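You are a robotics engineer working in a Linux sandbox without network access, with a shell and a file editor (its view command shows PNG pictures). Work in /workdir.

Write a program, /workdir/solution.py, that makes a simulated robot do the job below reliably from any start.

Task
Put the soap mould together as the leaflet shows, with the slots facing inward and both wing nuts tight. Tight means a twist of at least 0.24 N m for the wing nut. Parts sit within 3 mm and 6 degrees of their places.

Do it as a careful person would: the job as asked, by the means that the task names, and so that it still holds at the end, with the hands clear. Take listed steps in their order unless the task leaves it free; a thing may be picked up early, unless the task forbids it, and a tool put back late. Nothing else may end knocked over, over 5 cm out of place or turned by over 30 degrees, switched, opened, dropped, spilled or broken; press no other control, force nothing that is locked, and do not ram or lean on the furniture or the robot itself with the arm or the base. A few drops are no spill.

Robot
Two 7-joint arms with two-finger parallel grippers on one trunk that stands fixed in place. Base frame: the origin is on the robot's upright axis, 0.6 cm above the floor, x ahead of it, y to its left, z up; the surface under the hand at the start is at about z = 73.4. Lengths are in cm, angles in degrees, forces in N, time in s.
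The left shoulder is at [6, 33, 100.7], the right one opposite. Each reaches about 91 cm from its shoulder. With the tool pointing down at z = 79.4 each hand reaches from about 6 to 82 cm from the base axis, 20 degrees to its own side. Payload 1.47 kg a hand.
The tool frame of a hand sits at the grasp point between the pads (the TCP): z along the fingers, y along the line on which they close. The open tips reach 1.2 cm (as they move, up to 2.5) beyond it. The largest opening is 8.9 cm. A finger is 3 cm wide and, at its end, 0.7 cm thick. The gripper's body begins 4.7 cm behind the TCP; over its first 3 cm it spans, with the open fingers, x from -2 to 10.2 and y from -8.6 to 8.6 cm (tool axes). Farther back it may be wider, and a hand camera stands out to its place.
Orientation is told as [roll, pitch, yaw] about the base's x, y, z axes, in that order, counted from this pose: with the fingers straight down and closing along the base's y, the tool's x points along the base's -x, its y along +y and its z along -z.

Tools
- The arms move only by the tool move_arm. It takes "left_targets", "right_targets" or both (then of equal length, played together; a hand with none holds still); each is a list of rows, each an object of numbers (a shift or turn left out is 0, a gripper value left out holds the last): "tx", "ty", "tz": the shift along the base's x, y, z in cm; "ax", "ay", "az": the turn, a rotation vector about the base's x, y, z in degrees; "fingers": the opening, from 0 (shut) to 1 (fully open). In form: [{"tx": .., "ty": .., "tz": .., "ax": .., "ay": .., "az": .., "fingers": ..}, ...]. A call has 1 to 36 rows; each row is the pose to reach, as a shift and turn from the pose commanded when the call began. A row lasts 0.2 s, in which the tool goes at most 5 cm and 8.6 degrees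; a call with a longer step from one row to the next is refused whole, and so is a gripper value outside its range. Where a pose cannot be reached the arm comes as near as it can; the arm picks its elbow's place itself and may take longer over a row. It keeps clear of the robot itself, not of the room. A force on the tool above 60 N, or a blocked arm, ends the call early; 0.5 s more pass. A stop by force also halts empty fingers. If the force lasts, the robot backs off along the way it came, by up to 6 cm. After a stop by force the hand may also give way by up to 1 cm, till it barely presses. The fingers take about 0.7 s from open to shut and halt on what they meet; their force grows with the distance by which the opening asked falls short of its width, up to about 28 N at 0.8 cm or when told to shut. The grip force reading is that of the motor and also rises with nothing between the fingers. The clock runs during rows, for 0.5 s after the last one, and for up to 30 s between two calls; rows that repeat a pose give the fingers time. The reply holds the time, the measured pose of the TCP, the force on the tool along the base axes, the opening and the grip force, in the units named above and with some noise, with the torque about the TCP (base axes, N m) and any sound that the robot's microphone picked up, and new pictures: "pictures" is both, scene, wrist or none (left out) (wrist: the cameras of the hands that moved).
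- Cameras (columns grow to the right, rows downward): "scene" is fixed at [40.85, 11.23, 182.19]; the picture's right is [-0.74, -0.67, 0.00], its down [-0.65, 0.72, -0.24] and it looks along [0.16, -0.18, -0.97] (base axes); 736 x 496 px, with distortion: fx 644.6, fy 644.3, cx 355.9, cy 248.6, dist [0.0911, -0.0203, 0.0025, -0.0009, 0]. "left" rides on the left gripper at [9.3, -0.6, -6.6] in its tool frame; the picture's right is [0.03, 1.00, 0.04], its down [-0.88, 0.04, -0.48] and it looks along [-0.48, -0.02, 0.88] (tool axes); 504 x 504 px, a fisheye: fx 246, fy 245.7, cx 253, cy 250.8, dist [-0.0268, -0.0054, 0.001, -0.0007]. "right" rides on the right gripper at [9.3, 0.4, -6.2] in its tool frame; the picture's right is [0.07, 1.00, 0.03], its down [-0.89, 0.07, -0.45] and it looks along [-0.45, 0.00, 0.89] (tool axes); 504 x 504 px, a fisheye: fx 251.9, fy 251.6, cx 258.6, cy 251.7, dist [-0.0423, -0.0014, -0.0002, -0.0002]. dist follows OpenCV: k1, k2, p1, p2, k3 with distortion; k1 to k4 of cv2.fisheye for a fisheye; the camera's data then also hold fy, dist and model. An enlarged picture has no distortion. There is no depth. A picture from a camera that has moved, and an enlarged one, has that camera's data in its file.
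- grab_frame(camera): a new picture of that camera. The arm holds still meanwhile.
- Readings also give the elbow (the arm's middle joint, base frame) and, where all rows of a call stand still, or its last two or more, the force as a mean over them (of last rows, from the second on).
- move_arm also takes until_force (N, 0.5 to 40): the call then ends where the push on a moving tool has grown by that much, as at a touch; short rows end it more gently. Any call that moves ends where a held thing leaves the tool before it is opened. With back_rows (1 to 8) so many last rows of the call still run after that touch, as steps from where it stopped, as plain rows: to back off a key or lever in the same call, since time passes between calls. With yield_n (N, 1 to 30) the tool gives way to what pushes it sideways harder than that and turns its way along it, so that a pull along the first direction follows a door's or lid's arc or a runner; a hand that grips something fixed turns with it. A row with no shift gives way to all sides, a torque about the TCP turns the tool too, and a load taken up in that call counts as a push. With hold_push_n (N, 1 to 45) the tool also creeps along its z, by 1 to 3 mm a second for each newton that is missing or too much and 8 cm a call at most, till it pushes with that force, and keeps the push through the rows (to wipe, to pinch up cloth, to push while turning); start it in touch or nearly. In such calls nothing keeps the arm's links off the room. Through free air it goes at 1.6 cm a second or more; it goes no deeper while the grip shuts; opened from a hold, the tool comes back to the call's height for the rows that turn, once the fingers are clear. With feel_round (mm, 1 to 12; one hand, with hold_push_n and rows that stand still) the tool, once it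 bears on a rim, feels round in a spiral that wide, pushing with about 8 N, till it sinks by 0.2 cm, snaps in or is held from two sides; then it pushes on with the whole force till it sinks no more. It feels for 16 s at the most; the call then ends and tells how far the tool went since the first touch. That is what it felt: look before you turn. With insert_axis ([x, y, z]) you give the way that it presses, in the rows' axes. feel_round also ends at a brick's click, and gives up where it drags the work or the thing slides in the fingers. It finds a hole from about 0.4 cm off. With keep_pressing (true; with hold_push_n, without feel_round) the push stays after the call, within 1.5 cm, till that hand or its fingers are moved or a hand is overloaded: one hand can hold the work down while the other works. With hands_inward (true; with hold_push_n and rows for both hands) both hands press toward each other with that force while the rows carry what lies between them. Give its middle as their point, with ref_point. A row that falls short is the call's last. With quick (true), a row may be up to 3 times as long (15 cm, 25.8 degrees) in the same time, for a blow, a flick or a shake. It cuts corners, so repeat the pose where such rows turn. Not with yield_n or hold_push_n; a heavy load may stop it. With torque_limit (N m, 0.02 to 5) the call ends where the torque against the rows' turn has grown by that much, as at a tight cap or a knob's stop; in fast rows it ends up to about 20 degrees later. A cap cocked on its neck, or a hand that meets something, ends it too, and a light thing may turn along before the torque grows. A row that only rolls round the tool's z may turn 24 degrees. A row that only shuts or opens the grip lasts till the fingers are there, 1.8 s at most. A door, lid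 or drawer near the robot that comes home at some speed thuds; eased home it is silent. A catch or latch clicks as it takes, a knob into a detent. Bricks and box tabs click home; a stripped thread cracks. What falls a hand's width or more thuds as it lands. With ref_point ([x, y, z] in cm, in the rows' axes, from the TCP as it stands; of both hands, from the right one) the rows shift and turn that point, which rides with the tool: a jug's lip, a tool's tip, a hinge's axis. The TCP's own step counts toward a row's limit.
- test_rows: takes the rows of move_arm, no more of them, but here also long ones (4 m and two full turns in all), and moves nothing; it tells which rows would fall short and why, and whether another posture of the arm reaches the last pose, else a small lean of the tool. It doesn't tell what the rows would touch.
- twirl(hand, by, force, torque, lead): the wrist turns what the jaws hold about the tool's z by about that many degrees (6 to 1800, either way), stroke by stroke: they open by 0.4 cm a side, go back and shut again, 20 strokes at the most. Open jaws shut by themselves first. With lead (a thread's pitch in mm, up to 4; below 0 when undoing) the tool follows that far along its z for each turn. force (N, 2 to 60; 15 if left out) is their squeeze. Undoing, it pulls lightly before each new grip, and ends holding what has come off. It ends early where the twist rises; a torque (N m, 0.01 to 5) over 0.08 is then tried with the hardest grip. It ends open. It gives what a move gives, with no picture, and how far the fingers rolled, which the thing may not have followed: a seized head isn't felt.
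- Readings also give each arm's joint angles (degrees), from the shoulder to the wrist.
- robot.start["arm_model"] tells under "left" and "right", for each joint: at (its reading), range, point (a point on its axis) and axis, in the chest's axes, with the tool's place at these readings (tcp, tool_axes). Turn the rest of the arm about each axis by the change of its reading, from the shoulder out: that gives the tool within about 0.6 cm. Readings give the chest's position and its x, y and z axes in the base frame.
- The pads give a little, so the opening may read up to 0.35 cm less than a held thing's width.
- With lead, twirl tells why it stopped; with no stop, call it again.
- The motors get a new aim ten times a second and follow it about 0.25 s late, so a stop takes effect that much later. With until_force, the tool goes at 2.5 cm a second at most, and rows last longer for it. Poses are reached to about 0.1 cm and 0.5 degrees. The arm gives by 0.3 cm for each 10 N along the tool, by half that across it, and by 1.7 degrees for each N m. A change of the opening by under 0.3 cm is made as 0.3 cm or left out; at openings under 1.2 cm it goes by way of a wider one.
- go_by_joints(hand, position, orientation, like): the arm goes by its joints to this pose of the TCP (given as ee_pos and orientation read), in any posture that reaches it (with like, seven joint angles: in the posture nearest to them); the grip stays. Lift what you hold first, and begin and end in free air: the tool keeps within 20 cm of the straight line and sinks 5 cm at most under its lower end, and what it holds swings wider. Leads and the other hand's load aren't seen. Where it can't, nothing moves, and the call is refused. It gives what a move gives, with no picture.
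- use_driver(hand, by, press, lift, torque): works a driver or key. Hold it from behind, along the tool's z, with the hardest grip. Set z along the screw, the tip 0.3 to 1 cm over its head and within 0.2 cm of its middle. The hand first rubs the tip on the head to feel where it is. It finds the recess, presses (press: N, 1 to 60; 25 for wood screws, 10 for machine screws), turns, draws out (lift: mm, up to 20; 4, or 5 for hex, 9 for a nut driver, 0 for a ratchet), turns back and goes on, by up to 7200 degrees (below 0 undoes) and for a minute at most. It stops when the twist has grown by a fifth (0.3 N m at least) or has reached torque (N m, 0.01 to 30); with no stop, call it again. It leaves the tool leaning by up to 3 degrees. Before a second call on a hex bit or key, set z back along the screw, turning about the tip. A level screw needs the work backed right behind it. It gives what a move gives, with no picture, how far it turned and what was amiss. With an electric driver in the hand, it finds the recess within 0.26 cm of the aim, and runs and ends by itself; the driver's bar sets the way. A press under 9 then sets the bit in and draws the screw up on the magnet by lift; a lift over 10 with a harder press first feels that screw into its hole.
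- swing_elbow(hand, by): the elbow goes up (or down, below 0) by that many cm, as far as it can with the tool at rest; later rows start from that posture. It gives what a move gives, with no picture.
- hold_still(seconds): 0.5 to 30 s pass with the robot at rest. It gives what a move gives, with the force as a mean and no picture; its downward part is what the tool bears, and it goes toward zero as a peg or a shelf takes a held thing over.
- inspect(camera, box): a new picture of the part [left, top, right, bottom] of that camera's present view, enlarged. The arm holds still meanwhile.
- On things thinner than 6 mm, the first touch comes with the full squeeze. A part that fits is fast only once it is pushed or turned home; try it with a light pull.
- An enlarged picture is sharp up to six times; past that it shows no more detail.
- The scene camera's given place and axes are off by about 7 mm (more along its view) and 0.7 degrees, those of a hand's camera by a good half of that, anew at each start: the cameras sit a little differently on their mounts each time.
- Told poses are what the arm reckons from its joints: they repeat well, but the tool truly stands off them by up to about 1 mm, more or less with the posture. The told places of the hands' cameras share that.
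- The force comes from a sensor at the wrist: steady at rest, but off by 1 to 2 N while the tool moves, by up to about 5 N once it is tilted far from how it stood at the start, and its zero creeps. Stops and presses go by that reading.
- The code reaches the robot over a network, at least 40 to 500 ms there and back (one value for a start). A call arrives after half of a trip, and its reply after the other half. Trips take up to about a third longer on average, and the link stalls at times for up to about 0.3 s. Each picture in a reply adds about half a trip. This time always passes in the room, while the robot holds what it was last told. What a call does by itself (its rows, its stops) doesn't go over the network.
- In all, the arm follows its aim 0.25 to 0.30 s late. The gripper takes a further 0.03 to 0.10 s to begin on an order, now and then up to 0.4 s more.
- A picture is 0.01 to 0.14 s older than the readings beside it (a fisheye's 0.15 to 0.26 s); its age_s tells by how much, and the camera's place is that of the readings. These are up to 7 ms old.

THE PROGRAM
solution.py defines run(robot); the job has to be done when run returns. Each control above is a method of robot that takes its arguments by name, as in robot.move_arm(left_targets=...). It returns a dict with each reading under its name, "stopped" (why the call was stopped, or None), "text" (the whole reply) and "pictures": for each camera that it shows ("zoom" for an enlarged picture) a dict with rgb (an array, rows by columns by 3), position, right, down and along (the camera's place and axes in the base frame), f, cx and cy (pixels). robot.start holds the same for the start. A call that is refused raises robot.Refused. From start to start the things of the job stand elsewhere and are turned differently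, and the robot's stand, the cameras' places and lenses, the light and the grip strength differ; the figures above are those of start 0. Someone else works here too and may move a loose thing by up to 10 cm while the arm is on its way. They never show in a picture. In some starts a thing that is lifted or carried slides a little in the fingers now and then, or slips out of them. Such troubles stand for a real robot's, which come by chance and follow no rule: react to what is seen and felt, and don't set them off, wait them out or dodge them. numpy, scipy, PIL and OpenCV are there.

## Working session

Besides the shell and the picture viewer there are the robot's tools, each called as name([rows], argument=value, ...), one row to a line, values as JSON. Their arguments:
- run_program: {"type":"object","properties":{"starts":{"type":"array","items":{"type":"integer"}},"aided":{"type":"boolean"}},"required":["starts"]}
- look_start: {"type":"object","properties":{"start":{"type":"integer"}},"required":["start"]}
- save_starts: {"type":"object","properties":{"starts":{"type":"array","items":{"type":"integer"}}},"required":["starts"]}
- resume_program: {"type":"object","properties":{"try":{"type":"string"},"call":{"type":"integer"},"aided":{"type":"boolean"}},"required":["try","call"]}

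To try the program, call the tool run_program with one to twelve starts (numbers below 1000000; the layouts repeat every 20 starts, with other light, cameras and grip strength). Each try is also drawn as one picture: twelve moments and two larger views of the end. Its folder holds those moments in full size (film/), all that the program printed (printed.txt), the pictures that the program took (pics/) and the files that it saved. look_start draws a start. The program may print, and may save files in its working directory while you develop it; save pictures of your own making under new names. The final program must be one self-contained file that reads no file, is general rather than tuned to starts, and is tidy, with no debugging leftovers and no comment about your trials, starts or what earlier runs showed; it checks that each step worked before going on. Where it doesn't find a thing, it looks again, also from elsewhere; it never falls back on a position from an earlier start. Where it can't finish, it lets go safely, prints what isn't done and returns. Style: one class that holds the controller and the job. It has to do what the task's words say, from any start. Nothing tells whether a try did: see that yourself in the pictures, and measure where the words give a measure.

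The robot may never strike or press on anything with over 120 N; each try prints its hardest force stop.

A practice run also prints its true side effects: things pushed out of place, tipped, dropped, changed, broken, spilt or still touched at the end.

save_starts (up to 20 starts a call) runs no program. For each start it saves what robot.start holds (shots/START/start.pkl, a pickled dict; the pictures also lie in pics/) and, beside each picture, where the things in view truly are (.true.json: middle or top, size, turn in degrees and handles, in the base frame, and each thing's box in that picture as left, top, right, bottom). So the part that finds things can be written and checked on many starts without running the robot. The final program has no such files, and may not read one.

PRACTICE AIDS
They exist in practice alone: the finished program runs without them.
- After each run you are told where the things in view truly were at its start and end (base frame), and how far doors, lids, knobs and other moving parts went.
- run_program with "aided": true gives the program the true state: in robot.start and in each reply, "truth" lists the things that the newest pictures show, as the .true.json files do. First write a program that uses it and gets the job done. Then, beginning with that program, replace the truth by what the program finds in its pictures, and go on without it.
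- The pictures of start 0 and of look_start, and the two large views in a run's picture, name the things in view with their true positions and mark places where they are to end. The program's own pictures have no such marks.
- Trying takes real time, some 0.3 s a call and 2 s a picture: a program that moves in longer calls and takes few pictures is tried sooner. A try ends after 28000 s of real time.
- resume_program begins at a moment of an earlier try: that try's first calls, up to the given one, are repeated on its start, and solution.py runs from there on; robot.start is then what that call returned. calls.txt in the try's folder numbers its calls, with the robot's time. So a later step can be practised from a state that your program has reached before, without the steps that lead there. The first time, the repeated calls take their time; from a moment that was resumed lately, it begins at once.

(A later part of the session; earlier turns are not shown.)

run_program(starts=[41,42,43,45,46,48,49,51,52,57], aided=true)

```text
start 41: the program ran to its end; ended at 5184 s after 2174 calls; force stops 0; side effects: none; picture: runs/027_start41/film.png
truly, at the start (base frame, cm): mould base middle [51.7, -4.6, 79.0], turned 103.0 degrees; slotted board middle [64.0, -3.0, 77.8], turned -89.0 degrees; end board middle [64.0, 31.7, 77.2], turned 131.0 degrees; wooden yoke middle [59.0, -37.5, 75.3], turned -25.0 degrees; slotted board middle [69.6, -2.9, 77.8], turned -89.0 degrees; end board middle [74.3, 19.7, 77.2], turned 131.0 degrees; wooden yoke middle [67.5, -46.9, 75.3], turned -77.0 degrees; white divider middle [66.6, 28.7, 78.1], turned 131.0 degrees; white divider middle [69.2, 25.7, 78.1], turned 131.0 degrees; white divider middle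 [71.7, 22.7, 78.1], turned 131.0 degrees; wing nut middle [39.7, -22.6, 74.9], turned -18.0 degrees; wing nut middle [45.6, -33.2, 74.9], turned -28.0 degrees; board rack middle [66.8, -2.9, 75.3], turned -89.0 degrees
truly, at the end (base frame, cm): mould base middle [51.5, -4.6, 79.0], turned 103.0 degrees; slotted board middle [48.3, -5.3, 78.3], turned -78.0 degrees; end board middle [49.0, 6.9, 78.8], turned 103.0 degrees; wooden yoke middle [54.6, -18.0, 81.2], turned -77.0 degrees; slotted board middle [54.8, -3.8, 78.3], turned 103.0 degrees; end board middle [53.5, -12.1, 76.8], turned -166.0 degrees; wooden yoke middle [48.5, 8.9, 81.2], turned -79.0 degrees; white divider middle [50.3, 1.0, 79.6], turned 102.0 degrees; white divider middle [51.5, -4.6, 79.6], turned 103.0 degrees; white divider middle [49.9, -52.0, 77.5], turned 102.0 degrees; wing nut middle [54.5, -18.1, 84.2], turned 163.0 degrees; wing nut middle [48.5, 8.9, 84.1], turned -137.0 degrees

start 42: the program ran to its end; ended at 5494 s after 2610 calls; force stops 0; side effects: none; picture: runs/027_start42/film.png
truly, at the start (base frame, cm): mould base middle [45.1, 21.8, 78.9], turned 88.0 degrees; slotted board middle [61.2, 9.0, 77.8], turned -83.0 degrees; end board middle [60.2, 51.9, 77.2], turned 105.0 degrees; wooden yoke middle [70.8, -10.3, 75.4], turned 163.0 degrees; slotted board middle [66.4, 9.6, 77.8], turned -83.0 degrees; end board middle [64.0, 37.4, 77.2], turned 105.0 degrees; wooden yoke middle [53.2, -9.8, 75.4], turned 53.0 degrees; white divider middle [61.1, 48.3, 78.1], turned 105.0 degrees; white divider middle [62.1, 44.6, 78.1], turned -76.0 degrees; white divider middle [63.1, 41.0, 78.1], turned 105.0 degrees; wing nut middle [43.7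, 0.1, 75.0], turned -63.0 degrees; wing nut middle [45.3, -17.1, 75.0], turned -166.0 degrees
truly, at the end (base frame, cm): mould base middle [46.6, 10.3, 78.9], turned 15.0 degrees; slotted board middle [45.8, 13.4, 78.3], turned -165.0 degrees; end board middle [35.8, 7.5, 78.7], turned 15.0 degrees; wooden yoke middle [56.6, -28.4, 75.4], turned -169.0 degrees; slotted board middle [47.4, 7.3, 78.3], turned 15.0 degrees; end board middle [57.5, 13.2, 78.7], turned -165.0 degrees; wooden yoke middle [33.9, 7.1, 81.1], turned 15.0 degrees; white divider middle [41.4, 9.0, 79.6], turned 15.0 degrees; white divider middle [46.7, 10.4, 79.6], turned 15.0 degrees; white divider middle [51.9, 11.7, 79.6], turned 15.0 degrees; wing nut middle [52.0, -22.0, 75.0], turned 60.0 degrees; wing nut middle [58.0, -8.3, 75.3], turned 5.0 degrees; divider rack middle [62.1, 44.6, 75.4], turned -75.0 degrees

start 43: the program ran to its end; ended at 3329 s after 1603 calls; force stops 0; side effects: none; picture: runs/027_start43/film.png
truly, at the start (base frame, cm): mould base middle [51.3, 7.2, 78.1], turned 105.0 degrees; slotted board middle [66.0, -2.1, 77.0], turned -105.0 degrees; end board middle [71.1, 34.3, 76.3], turned 92.0 degrees; wooden yoke middle [59.7, -24.1, 74.4], turned 48.0 degrees; slotted board middle [71.3, -3.5, 77.0], turned -105.0 degrees; end board middle [71.8, 18.4, 76.3], turned 92.0 degrees; wooden yoke middle [43.6, -33.3, 74.4], turned -86.0 degrees; white divider middle [71.3, 30.3, 77.2], turned 92.0 degrees; white divider middle [71.5, 26.3, 77.2], turned 92.0 degrees; white divider middle [71.6, 22.4, 77.2], turned 92.0 degrees; wing nut middle [71.9, -28.0, 74.0], turned -146.0 degrees; wing nut middle [48.0, -26.9, 74.0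], turned -31.0 degrees; board rack middle [68.6, -2.8, 74.4], turned -105.0 degrees; divider rack middle [71.5, 26.3, 74.4], turned -88.0 degrees
truly, at the end (base frame, cm): mould base middle [50.8, 7.5, 78.1], turned 103.0 degrees; slotted board middle [47.2, 6.7, 77.5], turned -77.0 degrees; end board middle [53.4, -4.0, 77.9], turned 103.0 degrees; wooden yoke middle [60.9, -21.9, 74.4], turned 103.0 degrees; slotted board middle [54.0, 8.3, 77.5], turned 103.0 degrees; end board middle [47.9, 19.0, 77.9], turned -77.0 degrees; wooden yoke middle [61.6, -36.2, 74.4], turned -75.0 degrees; white divider middle [48.9, 15.3, 76.9], turned 13.0 degrees; white divider middle [50.7, 7.5, 78.8], turned 103.0 degrees; white divider middle [52.0, 1.9, 78.8], turned 103.0 degrees; wing nut middle [47.6, 21.0, 83.3], turned -166.0 degrees; wing nut middle [54.0, -6.0, 83.3], turned 43.0 degrees

start 45: the program ran to its end; ended at 2423 s after 1130 calls; force stops 0; side effects: none; picture: runs/027_start45/film.png
truly, at the start (base frame, cm): mould base middle [46.7, 5.4, 78.7], turned -70.0 degrees; slotted board middle [64.3, 10.6, 77.5], turned -83.0 degrees; end board middle [50.8, 43.5, 76.9], turned 90.0 degrees; wooden yoke middle [46.4, -24.1, 75.0], turned -90.0 degrees; slotted board middle [69.7, 11.3, 77.5], turned -83.0 degrees; end board middle [50.7, 27.6, 76.9], turned 90.0 degrees; wooden yoke middle [64.6, -19.9, 75.0], turned 172.0 degrees; white divider middle [50.8, 39.5, 77.8], turned 90.0 degrees; white divider middle [50.8, 35.6, 77.8], turned 90.0 degrees; white divider middle [50.8, 31.6, 77.8], turned 90.0 degrees; wing nut middle [44.4, -31.3, 74.6], turned 44.0 degrees; wing nut middle [61.6, -9.4, 74.6], turned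 25.0 degrees; divider rack middle [50.8, 35.6, 75.0], turned -90.0 degrees; board rack middle [67.0, 10.9, 75.0], turned -83.0 degrees
truly, at the end (base frame, cm): mould base middle [46.7, 5.4, 78.7], turned -70.0 degrees; slotted board middle [43.6, 4.2, 78.0], turned -70.0 degrees; end board middle [42.6, 16.4, 78.5], turned 111.0 degrees; wooden yoke middle [51.5, -7.6, 80.9], turned -70.0 degrees; slotted board middle [49.8, 6.5, 78.0], turned 110.0 degrees; end board middle [50.8, -5.7, 78.5], turned 110.0 degrees; wooden yoke middle [41.9, 18.3, 80.9], turned 111.0 degrees; white divider middle [44.7, 10.7, 79.4], turned 111.0 degrees; white divider middle [37.3, -6.2, 77.2], turned -69.0 degrees; white divider middle [46.7, 5.3, 79.4], turned 111.0 degrees; wing nut middle [51.5, -7.6, 83.8], turned 21.0 degrees; wing nut middle [51.8, -9.5, 77.1], turned 20.0 degrees; divider rack middle [50.7, 35.7, 75.0], turned -90.0 degrees

start 46: the program ran to its end; ended at 3570 s after 1641 calls; force stops 0; side effects: mould divider on the floor; picture: runs/027_start46/film.png
truly, at the start (base frame, cm): mould base middle [46.7, -4.5, 79.0], turned -93.0 degrees; slotted board middle [62.9, -4.9, 77.9], turned -84.0 degrees; end board middle [62.5, 30.3, 77.3], turned 99.0 degrees; wooden yoke middle [47.7, -31.4, 75.5], turned 153.0 degrees; slotted board middle [68.1, -2.9, 77.9], turned -84.0 degrees; end board middle [64.8, 15.5, 77.3], turned 99.0 degrees; wooden yoke middle [56.5, -27.4, 75.5], turned 32.0 degrees; white divider middle [63.1, 26.6, 78.1], turned 99.0 degrees; white divider middle [63.6, 22.9, 78.1], turned 99.0 degrees; white divider middle [64.2, 19.2, 78.1], turned 99.0 degrees; wing nut middle [74.6, -24.8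, 75.1], turned -16.0 degrees; wing nut middle [40.2, -38.0, 75.1], turned -48.0 degrees; divider rack middle [63.6, 22.9, 75.5], turned -81.0 degrees; board rack middle [65.5, -4.6, 75.5], turned -84.0 degrees; leaflet middle [87.1, 4.9, 88.7], turned -92.0 degrees
truly, at the end (base frame, cm): mould base middle [46.5, -5.3, 79.0], turned -94.0 degrees; slotted board middle [43.3, -5.0, 78.3], turned -94.0 degrees; end board middle [47.1, 2.5, 76.9], turned -5.0 degrees; wooden yoke middle [45.5, -18.4, 81.1], turned 87.0 degrees; slotted board middle [49.6, -5.5, 78.3], turned 86.0 degrees; end board middle [45.7, -16.4, 78.8], turned 86.0 degrees; wooden yoke middle [47.4, 7.8, 81.1], turned 86.0 degrees; white divider middle [46.5, -5.2, 79.6], turned 86.0 degrees; wing nut middle [47.4, 7.8, 83.8], turned 28.0 degrees; wing nut middle [45.5, -18.3, 83.8], turned -156.0 degrees

start 48: the program ran to its end; ended at 2714 s after 1227 calls; force stops 0; side effects: none; picture: runs/027_start48/film.png
truly, at the start (base frame, cm): mould base middle [44.2, 3.6, 79.3], turned -74.0 degrees; slotted board middle [64.0, 0.0, 78.2], turned -91.0 degrees; end board middle [61.0, 40.7, 77.5], turned 89.0 degrees; wooden yoke middle [39.7, -26.3, 75.7], turned 175.0 degrees; slotted board middle [69.5, -0.1, 78.2], turned -91.0 degrees; end board middle [60.7, 25.0, 77.5], turned 89.0 degrees; wooden yoke middle [68.6, -25.7, 75.7], turned -101.0 degrees; white divider middle [60.9, 36.8, 78.4], turned 89.0 degrees; white divider middle [60.9, 32.9, 78.4], turned 89.0 degrees; white divider middle [60.8, 28.9, 78.4], turned 89.0 degrees; wing nut middle [53.3, -29.9, 75.3], turned 158.0 degrees; wing nut middle [71.8, -35.2, 75.3], turned -88.0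 degrees
truly, at the end (base frame, cm): mould base middle [44.3, 3.6, 79.3], turned -74.0 degrees; slotted board middle [41.1, 2.7, 78.7], turned -75.0 degrees; end board middle [41.2, 15.0, 79.1], turned 106.0 degrees; wooden yoke middle [40.7, 16.8, 81.6], turned -74.0 degrees; slotted board middle [47.5, 4.5, 78.7], turned 105.0 degrees; end board middle [47.5, -7.8, 79.1], turned 106.0 degrees; wooden yoke middle [48.0, -9.6, 81.6], turned -74.0 degrees; white divider middle [42.9, 9.1, 80.0], turned 106.0 degrees; white divider middle [44.4, 3.7, 80.0], turned 106.0 degrees; white divider middle [45.9, -1.9, 80.0], turned 106.0 degrees; wing nut middle [48.0, -9.7, 83.8], turned -64.0 degrees; wing nut middle [40.6, 16.9, 83.8], turned -40.0 degrees; divider rack middle [60.9, 32.9, 75.7], turned -91.0 degrees

start 49: the program ran to its end; ended at 2673 s after 1142 calls; force stops 0; side effects: none; picture: runs/027_start49/film.png
truly, at the start (base frame, cm): mould base middle [41.1, 7.5, 78.7], turned -84.0 degrees; slotted board middle [54.2, -0.1, 77.5], turned -87.0 degrees; end board middle [56.9, 40.4, 76.9], turned 89.0 degrees; wooden yoke middle [35.9, -16.0, 75.0], turned -68.0 degrees; slotted board middle [59.7, 1.1, 77.5], turned -88.0 degrees; end board middle [56.6, 24.5, 76.9], turned 89.0 degrees; wooden yoke middle [58.8, -33.1, 75.0], turned 168.0 degrees; white divider middle [56.8, 36.4, 77.8], turned 89.0 degrees; white divider middle [56.8, 32.4, 77.8], turned 89.0 degrees; white divider middle [56.7, 28.4, 77.8], turned 89.0 degrees; wing nut middle [46.6, -25.4, 74.6], turned 62.0 degrees; wing nut middle [52.9, -23.8, 74.6], turned -4.0 degrees; board rack middle [57.0, 0.0, 75.0], turned -87.0 degrees; divider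 rack middle [56.8, 32.4, 75.0], turned -91.0 degrees; leaflet middle [80.4, -9.7, 87.2], turned -99.0 degrees
truly, at the end (base frame, cm): mould base middle [41.0, 7.4, 78.7], turned -84.0 degrees; slotted board middle [37.7, 7.1, 78.0], turned -84.0 degrees; end board middle [42.3, -4.5, 78.5], turned 96.0 degrees; wooden yoke middle [39.6, 21.2, 80.9], turned -84.0 degrees; slotted board middle [44.4, 7.8, 78.0], turned 96.0 degrees; end board middle [39.7, 19.2, 78.5], turned 96.0 degrees; wooden yoke middle [42.5, -6.4, 80.9], turned -84.0 degrees; white divider middle [55.7, 36.4, 78.8], turned 89.0 degrees; white divider middle [41.7, 1.7, 79.4], turned 96.0 degrees; white divider middle [41.1, 7.5, 79.4], turned -84.0 degrees; wing nut middle [42.5, -6.4, 83.8], turned 37.0 degrees; wing nut middle [39.5, 21.3, 83.8], turned -143.0 degrees; divider rack middle [56.8, 32.4, 75.0], turned -91.0 degrees

start 51: the program ran to its end; ended at 2253 s after 1021 calls; force stops 0; side effects: none; picture: runs/027_start51/film.png
truly, at the start (base frame, cm): mould base middle [34.2, -8.4, 79.4], turned -91.0 degrees; slotted board middle [54.5, -6.8, 78.3], turned -116.0 degrees; end board middle [54.0, 29.7, 77.7], turned 95.0 degrees; wooden yoke middle [35.2, -34.9, 75.9], turned -126.0 degrees; slotted board middle [59.3, -9.2, 78.3], turned -116.0 degrees; end board middle [55.3, 14.3, 77.7], turned 95.0 degrees; wooden yoke middle [48.5, -39.9, 75.9], turned -13.0 degrees; white divider middle [54.3, 25.8, 78.6], turned 95.0 degrees; white divider middle [54.6, 22.0, 78.6], turned 94.0 degrees; white divider middle [55.0, 18.1, 78.6], turned 95.0 degrees; wing nut middle [34.0, -43.2, 75.5], turned -11.0 degrees; wing nut middle [57.4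, -34.9, 75.5], turned 126.0 degrees; board rack middle [56.9, -8.0, 75.9], turned -116.0 degrees; divider rack middle [54.6, 22.0, 75.9], turned -85.0 degrees; leaflet middle [77.9, -8.8, 87.0], turned -91.0 degrees
truly, at the end (base frame, cm): mould base middle [33.9, -8.3, 79.4], turned -91.0 degrees; slotted board middle [23.9, -6.1, 75.3], turned -90.0 degrees; end board middle [33.9, -19.7, 79.2], turned -94.0 degrees; wooden yoke middle [33.9, -21.8, 81.1], turned -90.0 degrees; slotted board middle [37.2, -8.4, 78.8], turned 90.0 degrees; end board middle [34.0, 3.6, 79.2], turned 80.0 degrees; wooden yoke middle [34.1, 5.1, 81.6], turned -91.0 degrees; white divider middle [34.0, -8.2, 80.1], turned 86.0 degrees; white divider middle [33.9, -13.8, 80.1], turned -94.0 degrees; white divider middle [33.9, -2.7, 80.1], turned 89.0 degrees; wing nut middle [33.8, -21.8, 84.5], turned -1.0 degrees; wing nut middle [34.0, 5.2, 84.4], turned 30.0 degrees; divider rack middle [55.1, 22.0, 75.9], turned -79.0 degrees

start 52: the program ran to its end; ended at 5576 s after 2500 calls; force stops 0; side effects: none; picture: runs/027_start52/film.png
truly, at the start (base frame, cm): mould base middle [36.0, -4.5, 78.2], turned 86.0 degrees; slotted board middle [47.5, -4.9, 77.1], turned -91.0 degrees; end board middle [50.3, 31.3, 76.5], turned 72.0 degrees; wooden yoke middle [56.4, -41.7, 74.7], turned -139.0 degrees; slotted board middle [52.9, -4.9, 77.1], turned -91.0 degrees; end board middle [45.6, 16.8, 76.5], turned 72.0 degrees; wooden yoke middle [54.1, -28.2, 74.7], turned 17.0 degrees; white divider middle [49.1, 27.7, 77.4], turned 72.0 degrees; white divider middle [48.0, 24.1, 77.4], turned -108.0 degrees; white divider middle [46.8, 20.4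, 77.4], turned 72.0 degrees; wing nut middle [39.2, -26.8, 74.3], turned 117.0 degrees; wing nut middle [46.3, -43.3, 74.3], turned -136.0 degrees; board rack middle [50.2, -4.9, 74.7], turned -91.0 degrees; divider rack middle [48.0, 24.1, 74.7], turned -108.0 degrees; unwrapped soap middle [77.2, -51.1, 75.7], turned -96.0 degrees
truly, at the end (base frame, cm): mould base middle [49.9, -43.6, 79.4], turned 89.0 degrees; slotted board middle [46.6, -43.5, 78.0], turned -91.0 degrees; end board middle [61.6, 42.3, 76.0], turned -138.0 degrees; slotted board middle [52.8, -43.6, 79.4], turned 89.0 degrees; end board middle [49.0, -54.9, 79.6], turned 89.0 degrees; wooden yoke middle [59.6, -44.8, 74.7], turned 5.0 degrees; white divider middle [38.8, -1.3, 74.0], turned -146.0 degrees; white divider middle [34.8, -2.8, 73.9], turned -96.0 degrees; white divider middle [35.8, -7.8, 73.7], turned 84.0 degrees; wing nut middle [39.2, -26.8, 74.3], turned 117.0 degrees; wing nut middle [44.1, -43.3, 74.3], turned -134.0 degrees; divider rack middle [48.0, 24.1, 74.7], turned -108.0 degrees; board rack middle [60.6, -32.1, 74.7], turned -85.0 degrees
solution.py:2136: UserWarning: Gimbal lock detected. Setting third angle to zero since it is not possible to uniquely determine all angles.
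  if 'kind' in d: return x.kind+brief(x.frame)

start 57: the program ran to its end; ended at 3273 s after 1373 calls; force stops 0; side effects: mould yoke on the floor; picture: runs/027_start57/film.png
truly, at the start (base frame, cm): mould base middle [44.7, -11.3, 78.7], turned -120.0 degrees; slotted board middle [57.9, -12.6, 77.6], turned -101.0 degrees; end board middle [72.0, 19.6, 76.9], turned 77.0 degrees; wooden yoke middle [38.5, -32.9, 75.1], turned -113.0 degrees; slotted board middle [63.3, -13.7, 77.6], turned -101.0 degrees; end board middle [68.4, 4.2, 76.9], turned 77.0 degrees; wooden yoke middle [34.1, -37.7, 75.1], turned -92.0 degrees; white divider middle [71.1, 15.7, 77.8], turned 77.0 degrees; white divider middle [70.2, 11.9, 77.8], turned 77.0 degrees; white divider middle [69.3, 8.1, 77.8], turned 77.0 degrees; wing nut middle [33.9, -45.2, 74.7], turned -154.0 degrees; wing nut middle [68.0, -26.0, 74.7], turned 107.0 degrees; board rack middle [60.6, -13.2, 75.1], turned -101.0 degrees; divider rack middle [70.2, 11.9, 75.1], turned -103.0 degrees
truly, at the end (base frame, cm): mould base middle [44.7, -11.3, 78.7], turned -120.0 degrees; slotted board middle [41.9, -9.6, 78.1], turned -120.0 degrees; end board middle [38.9, -21.5, 78.5], turned 60.0 degrees; wooden yoke middle [38.0, -23.3, 81.0], turned -120.0 degrees; slotted board middle [47.6, -12.9, 78.1], turned 61.0 degrees; end board middle [50.6, -1.0, 78.5], turned 60.0 degrees; wooden yoke middle [13.4, -28.4, 1.0], turned 106.0 degrees; white divider middle [42.0, -16.2, 79.4], turned -119.0 degrees; white divider middle [44.8, -11.3, 79.4], turned 61.0 degrees; white divider middle [67.6, 8.7, 78.6], turned 74.0 degrees; wing nut middle [37.9, -23.3, 83.7], turned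 2.0 degrees; wing nut middle [51.5, 0.7, 83.7], turned 2.0 degrees
```

```bash
cd /workdir && mkdir -p old/src_027 && cp src/* old/src_027/ && wc -l src/* && python3 sm.py 027 | cut -c1-1500
```

```text
   103 src/a_geom.py
   220 src/b_shapes.py
   395 src/c_view.py
   239 src/d_arm.py
   288 src/e_motion.py
   293 src/f_find.py
   582 src/g_work.py
     2 src/z_run.py
  2122 total
027_start41 cal.79 B wigg B E <94> fsT E <131> v78en.56e0.5 fsT ***end board RuntimeError('no end board can be taken') D <162> NSv86 fsFa NSv88 NSv90 NSv92 NSv94 NSv96 NSv98 NSv100 NSv102 NSv104 fsT D <216> fsT D <253> v144ba.40 fsT wigg wigg wigg wigg <326:it does not go into its seat> fsT hand wigg wigg wigg wigg <404:it does not go into its seat> fsT hand wigg wigg wigg wigg <481:it does not go into its seat> fsT hand wigg wigg wigg wigg <559:it does not go into its seat> fsT hand wigg wigg wigg wigg <636:it does not go into its seat> fsT wigg wigg wigg wigg <707:it does not go into its seat> fsT hand wigg wigg wigg wigg <785:it does not go into its seat> fsT hand wigg wigg wigg wigg <862:it does not go into its seat> fsT wigg wigg wigg wigg <933:it does not go into its seat> fsT hand wigg wigg wigg wigg <1011:it does not go into its seat> fsT wigg wigg wigg wigg <1081:it does not go into its seat> fsT wigg wigg wigg wigg <1151:it does not go into its seat> fsT hand wigg wigg wigg wigg <1228:it does not go into its seat> fsT ***divider RuntimeError('a divider could not be fitted') Y !1260:heard: thud <1262> fsT Y <1300> NSv537 fsFa NSv539 NSv541 NSv543 NSv545 NSv547 NSv549 NSv551 NSv553 NSv555 NSv561 fsFa NSv567 fsFa NSv573 fsFa NSv579 fsFa NSv585 fsFa NSv591 fsFa ***yoke RuntimeError('a yoke is not in sight') W put_ <1414> fsT W put_ <1471> fsT v629ba.44
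027_start42 cal.70 B B E <92> fsT E <129> fsT put_ D !178:heard: thud <180> fsT hand D <225> fsT v131?.72e0.6 v131?.51e0.6 sits_right=Fa v134?.65e0.6 v134?.24e0.6 sits_right=Fa fsT D <281> fsT fetch fsT hand Y <340> NSv181 fsFa NSv183 NSv185 NSv187 NSv189 NSv191 NSv193 NSv195 NSv197 NSv199 NSv205 fsFa NSv211 fsFa NSv217 fsFa NSv223 fsFa NSv229 fsFa NSv235 fsFa ***yoke RuntimeError('a yoke is not in sight') Y <447> fsT !476:the right tool went since the first touch: [-.82, -.27, -.01] v256ba.44 <497:it does not go into its seat> fsT <549:it does not go into its seat> fsT <601:it does not go into its seat> fsT <651:it does not go into its seat> fsT v396ba.42 <704:it does not go into its seat> fsT <756:it does not go into its seat> fsT v472ba.44 v477yo.44 <807:it does not go into its seat> fsT v505yo.43 <860:it does not go into its seat> fsT <912:it does not go into its seat> fsT <963:it does not go into its seat> fsT <1014:it does not go into its seat> fsT pick=Fa <1071:it does not go into its seat> fsT ***yoke RuntimeError('a yoke could not be fitted') W put_ <1116> fsT put_ NSv679 <1143:it is not where it was> fsT NSv687 <1155:it is not where it was> fsT NSv695 <1167:it is not where it was> fsT NSv703 <1179:it is not where it was> fsT NSv711 <1191:it is not where it was> fsT NSv719 <1203:it is not where it was> fsT NSv727 <1215:it is not where it was> fsT NSv735 <1227:it is not where it was> fsT NSv743 <1239:it is not where it was> fsT NSv751 <1251:it is not where it was> fsT
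027_start43 cal.75 B <51> fsT B <71> fsT hand E <114> fsT E <151> v91ba.37 fsT fetch fsT NSv104 fsFa NSv106 v111ba.42 v115ba.44 v117?.39e0.5 v117?.38e0.5 D <212> fsT <231> fsT D <272> fsT D righ ***divider RuntimeError('no divider can be taken') Y !325:heard: thud <327> NSv169 fsT v183yo.40 v187yo.42 <382:it does not go into its seat> fsT righ pick=Fa <411> NSv207 fsT v214?.29e0.5 v214?.20e0.5 sits_right=Fa v217?.32e0.5 v217?.24e0.5 sits_right=Fa v225ba.41 fsT righ v244?.32e0.5 v244?.23e0.5 sits_right=Fa v247?.32e0.5 v247?.23e0.5 sits_right=Fa v255ba.43 fsT righ v269yo.43 v273yo.42 <561:it does not go into its seat> NSv279 fsT righ v289yo.44 <624:it does not go into its seat> NSv311 fsT righ v326?.33e0.5 v326?.24e0.5 sits_right=Fa v329?.32e0.5 v329?.24e0.5 sits_right=Fa v337ba.41 fsT righ v352?.28e0.5 v352?.25e0.5 sits_right=Fa v356ba.44 v355?.29e0.5 v355?.21e0.5 sits_right=Fa v363ba.42 fsT righ <790:it does not go into its seat> NSv387 fsT righ v406?.30e0.5 v406?.21e0.5 sits_right=Fa v409?.28e0.5 v409?.24e0.5 sits_right=Fa v417ba.41 fsT righ v432?.30e0.5 v432?.26e0.5 sits_right=Fa v435?.46e0.5 v435?.25e0.5 sits_right=Fa v443ba.42 fsT righ <961:it does not go into its seat> NSv467 fsT ***yoke RuntimeError('a yoke could not be fitted') Y righ ***yoke RuntimeError('no yoke can be taken') W pick=Fa <1015> fsT W put_ <1048> fsT put_ pick=Fa put_
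027_start45 cal.76 B B E !93:heard: thud <95> fsT E <134> fsT D <171> fsT D <211> fsT fetch fsT hand D <273> fsT Y <312> NSv160 fsFa <332> fsT v172yo.39 hand v178yo.36e0.9 <355:the fingers missed it> fsT v186yo.41 hand v192yo.40 Y hand W put_ <441> fsT put_ <472> v234wi.51e2.1 fsT put_ pick=Fa put_ put_ W fetch NSv253 <548:it is not where it was> v259wi.45e2.3 fsT fetch NSv261 <561:it is not where it was> v267wi.43e2.5 fsT fetch v269wi.53e2.8 NSv275 fsFa NSv277 NSv279 NSv281 NSv283 NSv285 NSv287 NSv289 NSv291 NSv293 NSv299 fsFa NSv305 fsFa NSv311 fsFa v317wi.55e2.5 fsT ***wing nut RuntimeError('no wing nut can be taken')
027_start46 cal.62 B B v46bo.44 E <91> v61ba.44 fsT <111> v69ba.43 fsT fetch fsT v89ba.43 E ***end board RuntimeError('no end board can be taken') D <179> NSv98 fsFa NSv100 NSv102 NSv104 NSv106 NSv108 NSv110 NSv112 NSv114 NSv116 fsT wigg wigg wigg wigg <262:it does not go into its seat> fsT hand D !307:heard: thud, thud !308:heard: thud <310> NSv169 fsFa NSv171 NSv173 NSv175 NSv177 NSv179 NSv181 NSv183 NSv185 NSv187 NSv193 fsFa NSv199 fsFa NSv205 fsFa NSv211 fsFa NSv217 fsFa NSv223 fsFa ***divider RuntimeError('a divider is not in sight') D <416> NSv231 fsFa NSv233 NSv235 NSv237 NSv239 NSv241 NSv243 NSv245 NSv247 NSv249 NSv255 fsFa NSv261 fsFa NSv267 fsFa NSv273 fsFa NSv279 fsFa NSv285 fsFa ***divider RuntimeError('a divider is not in sight') Y <521> NSv293 fsFa NSv295 NSv297 NSv299 NSv301 NSv303 NSv305 NSv307 NSv309 NSv311 NSv317 fsFa NSv323 fsFa NSv329 fsFa NSv335 fsFa NSv341 fsFa NSv347 fsFa ***yoke RuntimeError('a yoke is not in sight') Y <626> fsT !670:the right tool went since the first touch: [.01, -.1, .01] <671:it does not go into its seat> fsT <720:it does not go into its seat> fsT <737> fsT pick=Fa <760> fsT v427yo.42 hand v433yo.34 W put_ <816>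 fsT NSv459 fsFa NSv464 fsFa NSv469 fsFa v474ba.35 v475wi.38 v477ba.38 W put_ <878> fsT <895> fsT
027_start48 cal.76 B B E !89:heard: thud <91> NSv61 fsFa NSv63 NSv65 hand v71en.61e0.4 E <140> fsT D <177> NSv111 fsFa NSv113 NSv115 NSv117 hand v127di.43 D <227> fsT v147ba.38 D <266> fsT hand v163di.57e0.6 v167di.48e0.4 v171di.34e0.4 wigg v175di.34e0.5 v179di.34 NSv183 <304:it sits badly in the fingers> fsT hand Y <352> fsT <371> NSv220 fsFa hand Y v239yo.38 hand v241yo.47e0.4 W put_ <455> fsT put_ W put_ put_ <529> fsT T0.44 T0.04 T0.04 T0.05 T0.46 T0.44
027_start49 cal.71 B B E <90> fsT fetch <108:the fingers missed it> fsT fetch <126:the fingers missed it> fsT fetch <144:the fingers missed it> fsT fetch fsT hand E <208> NSv116 fsFa D <247> NSv135 fsFa NSv137 NSv139 NSv141 fetch fsT hand D <316> fsT D <356> NSv191 fsFa NSv193 NSv195 NSv197 NSv199 NSv201 NSv203 NSv205 NSv207 NSv209 NSv215 fsFa NSv221 fsFa NSv227 fsFa NSv233 fsFa NSv239 fsFa NSv245 fsFa ***divider RuntimeError('a divider is not in sight') Y pick=Fa <464> fsT !483:heard: thud <485> fsT v265yo.42 hand Y hand W put_ <569> fsT put_ W put_ <634> fsT
027_start51 cal.74 B <51> fsT B <94> fsT E <114> fsT hand E <156> fsT put_ D <205> fsT v116di.41 D !241:heard: thud <243> fsT hand D <291> v154ba.44 fsT hand NSv158 <308:it sits badly in the fingers> fsT hand v178ba.42 Y <355> NSv187 fsFa NSv189 NSv191 NSv193 NSv195 NSv197 NSv199 NSv201 NSv203 NSv205 NSv211 fsFa NSv217 fsFa NSv223 fsFa NSv229 fsFa NSv235 fsFa NSv241 fsFa ***yoke RuntimeError('a yoke is not in sight') Y <454> fsT hand W put_ <508> fsT W put_ <539> fsT v292ba.44
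027_start52 cal.77 B B E <92> v61en.57e0.4 fsT fetch NSv63 <107:it is not where it was> v69en.58e0.5 fsT fetch NSv71 <122:it is not where it was> v77en.55e0.5 fsT fetch NSv79 <137:it is not where it was> v85en.57e0.5 fsT fetch NSv87 <152:it is not where it was> v93en.57e0.4 fsT fetch NSv95 <167:it is not where it was> v101en.57e0.4 fsT fetch NSv103 <182:it is not where it was> v109en.56e0.4 fsT fetch NSv111 <197:it is not where it was> v117en.57e0.4 fsT fetch NSv119 <212:it is not where it was> v125en.56e0.5 fsT fetch NSv127 <227:it is not where it was> v133en.58e0.4 fsT fetch NSv135 <242:it is not where it was> v141en.58e0.4 fsT fetch NSv143 <257:it is not where it was> v149en.57e0.4 fsT fetch NSv151 <272:it is not where it was> v157en.57e0.4 fsT fetch v159en.35e0.5 NSv165 NSv165 NSv165 fsFa v167en.44e3.9 ***end board RuntimeError('a end board could not be fitted') E <322> fsT NSv180 fsFa NSv182 NSv184 NSv186 NSv188 NSv190 NSv192 NSv194 NSv196 NSv198 fsFa fsFa fsFa fsFa fsFa fsFa ***end board RuntimeError('a base is not in sight') D !387:heard: thud <389> NSv206 NSv206 NSv206 fsFa NSv208 v210di.53e4.7 NSv212 <405:it is not where it was> NSv218 NSv218 fsFa NSv220 NSv222 v224di.47e3.3 !426:heard: thud, thud <428> NSv232 NSv232 v232di.44e7.0 fsT NSv234 <442:it is not where it was> NSv240 NSv240 fsFa NSv242 NSv244 NSv246 NSv248 NSv250 NSv252 NSv254 NSv256 NSv258 NSv264 NSv264 fsFa NSv270 fsFa NSv276 NSv276 NSv276 fsFa NSv282 NSv282 NSv282 fsFa NSv288 NSv288 NSv288 NSv288 fsFa NS
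027_start57 cal.77 B <51> fsT B <72> NSv51 fsT hand E <116> NSv74 fsFa NSv76 NSv78 NSv80 NSv82 NSv84 NSv86 NSv88 NSv90 NSv92 NSv98 fsFa fsT E <176> fsT fetch fsT v137ba.39 D <230> NSv146 fsFa NSv148 NSv150 NSv152 NSv154 NSv156 NSv158 NSv160 NSv162 NSv164 NSv170 fsFa NSv176 fsFa NSv182 fsFa NSv188 fsFa NSv194 fsFa NSv200 fsFa ***divider RuntimeError('a divider is not in sight') D !335:heard: thud <337> fsT fetch fsT hand <372> fsT hand D <419> fsT fetch fsT hand Y !482:heard: thud, thud <484> NSv278 fsFa NSv280 NSv282 NSv284 NSv286 NSv288 NSv290 NSv292 NSv294 NSv296 NSv302 fsFa NSv308 fsFa NSv314 fsFa NSv320 fsFa NSv326 fsFa NSv332 fsFa ***yoke RuntimeError('a yoke is not in sight') Y <591> fsT W put_ put_ <660> fsT W put_ put_ <720> fsT
```

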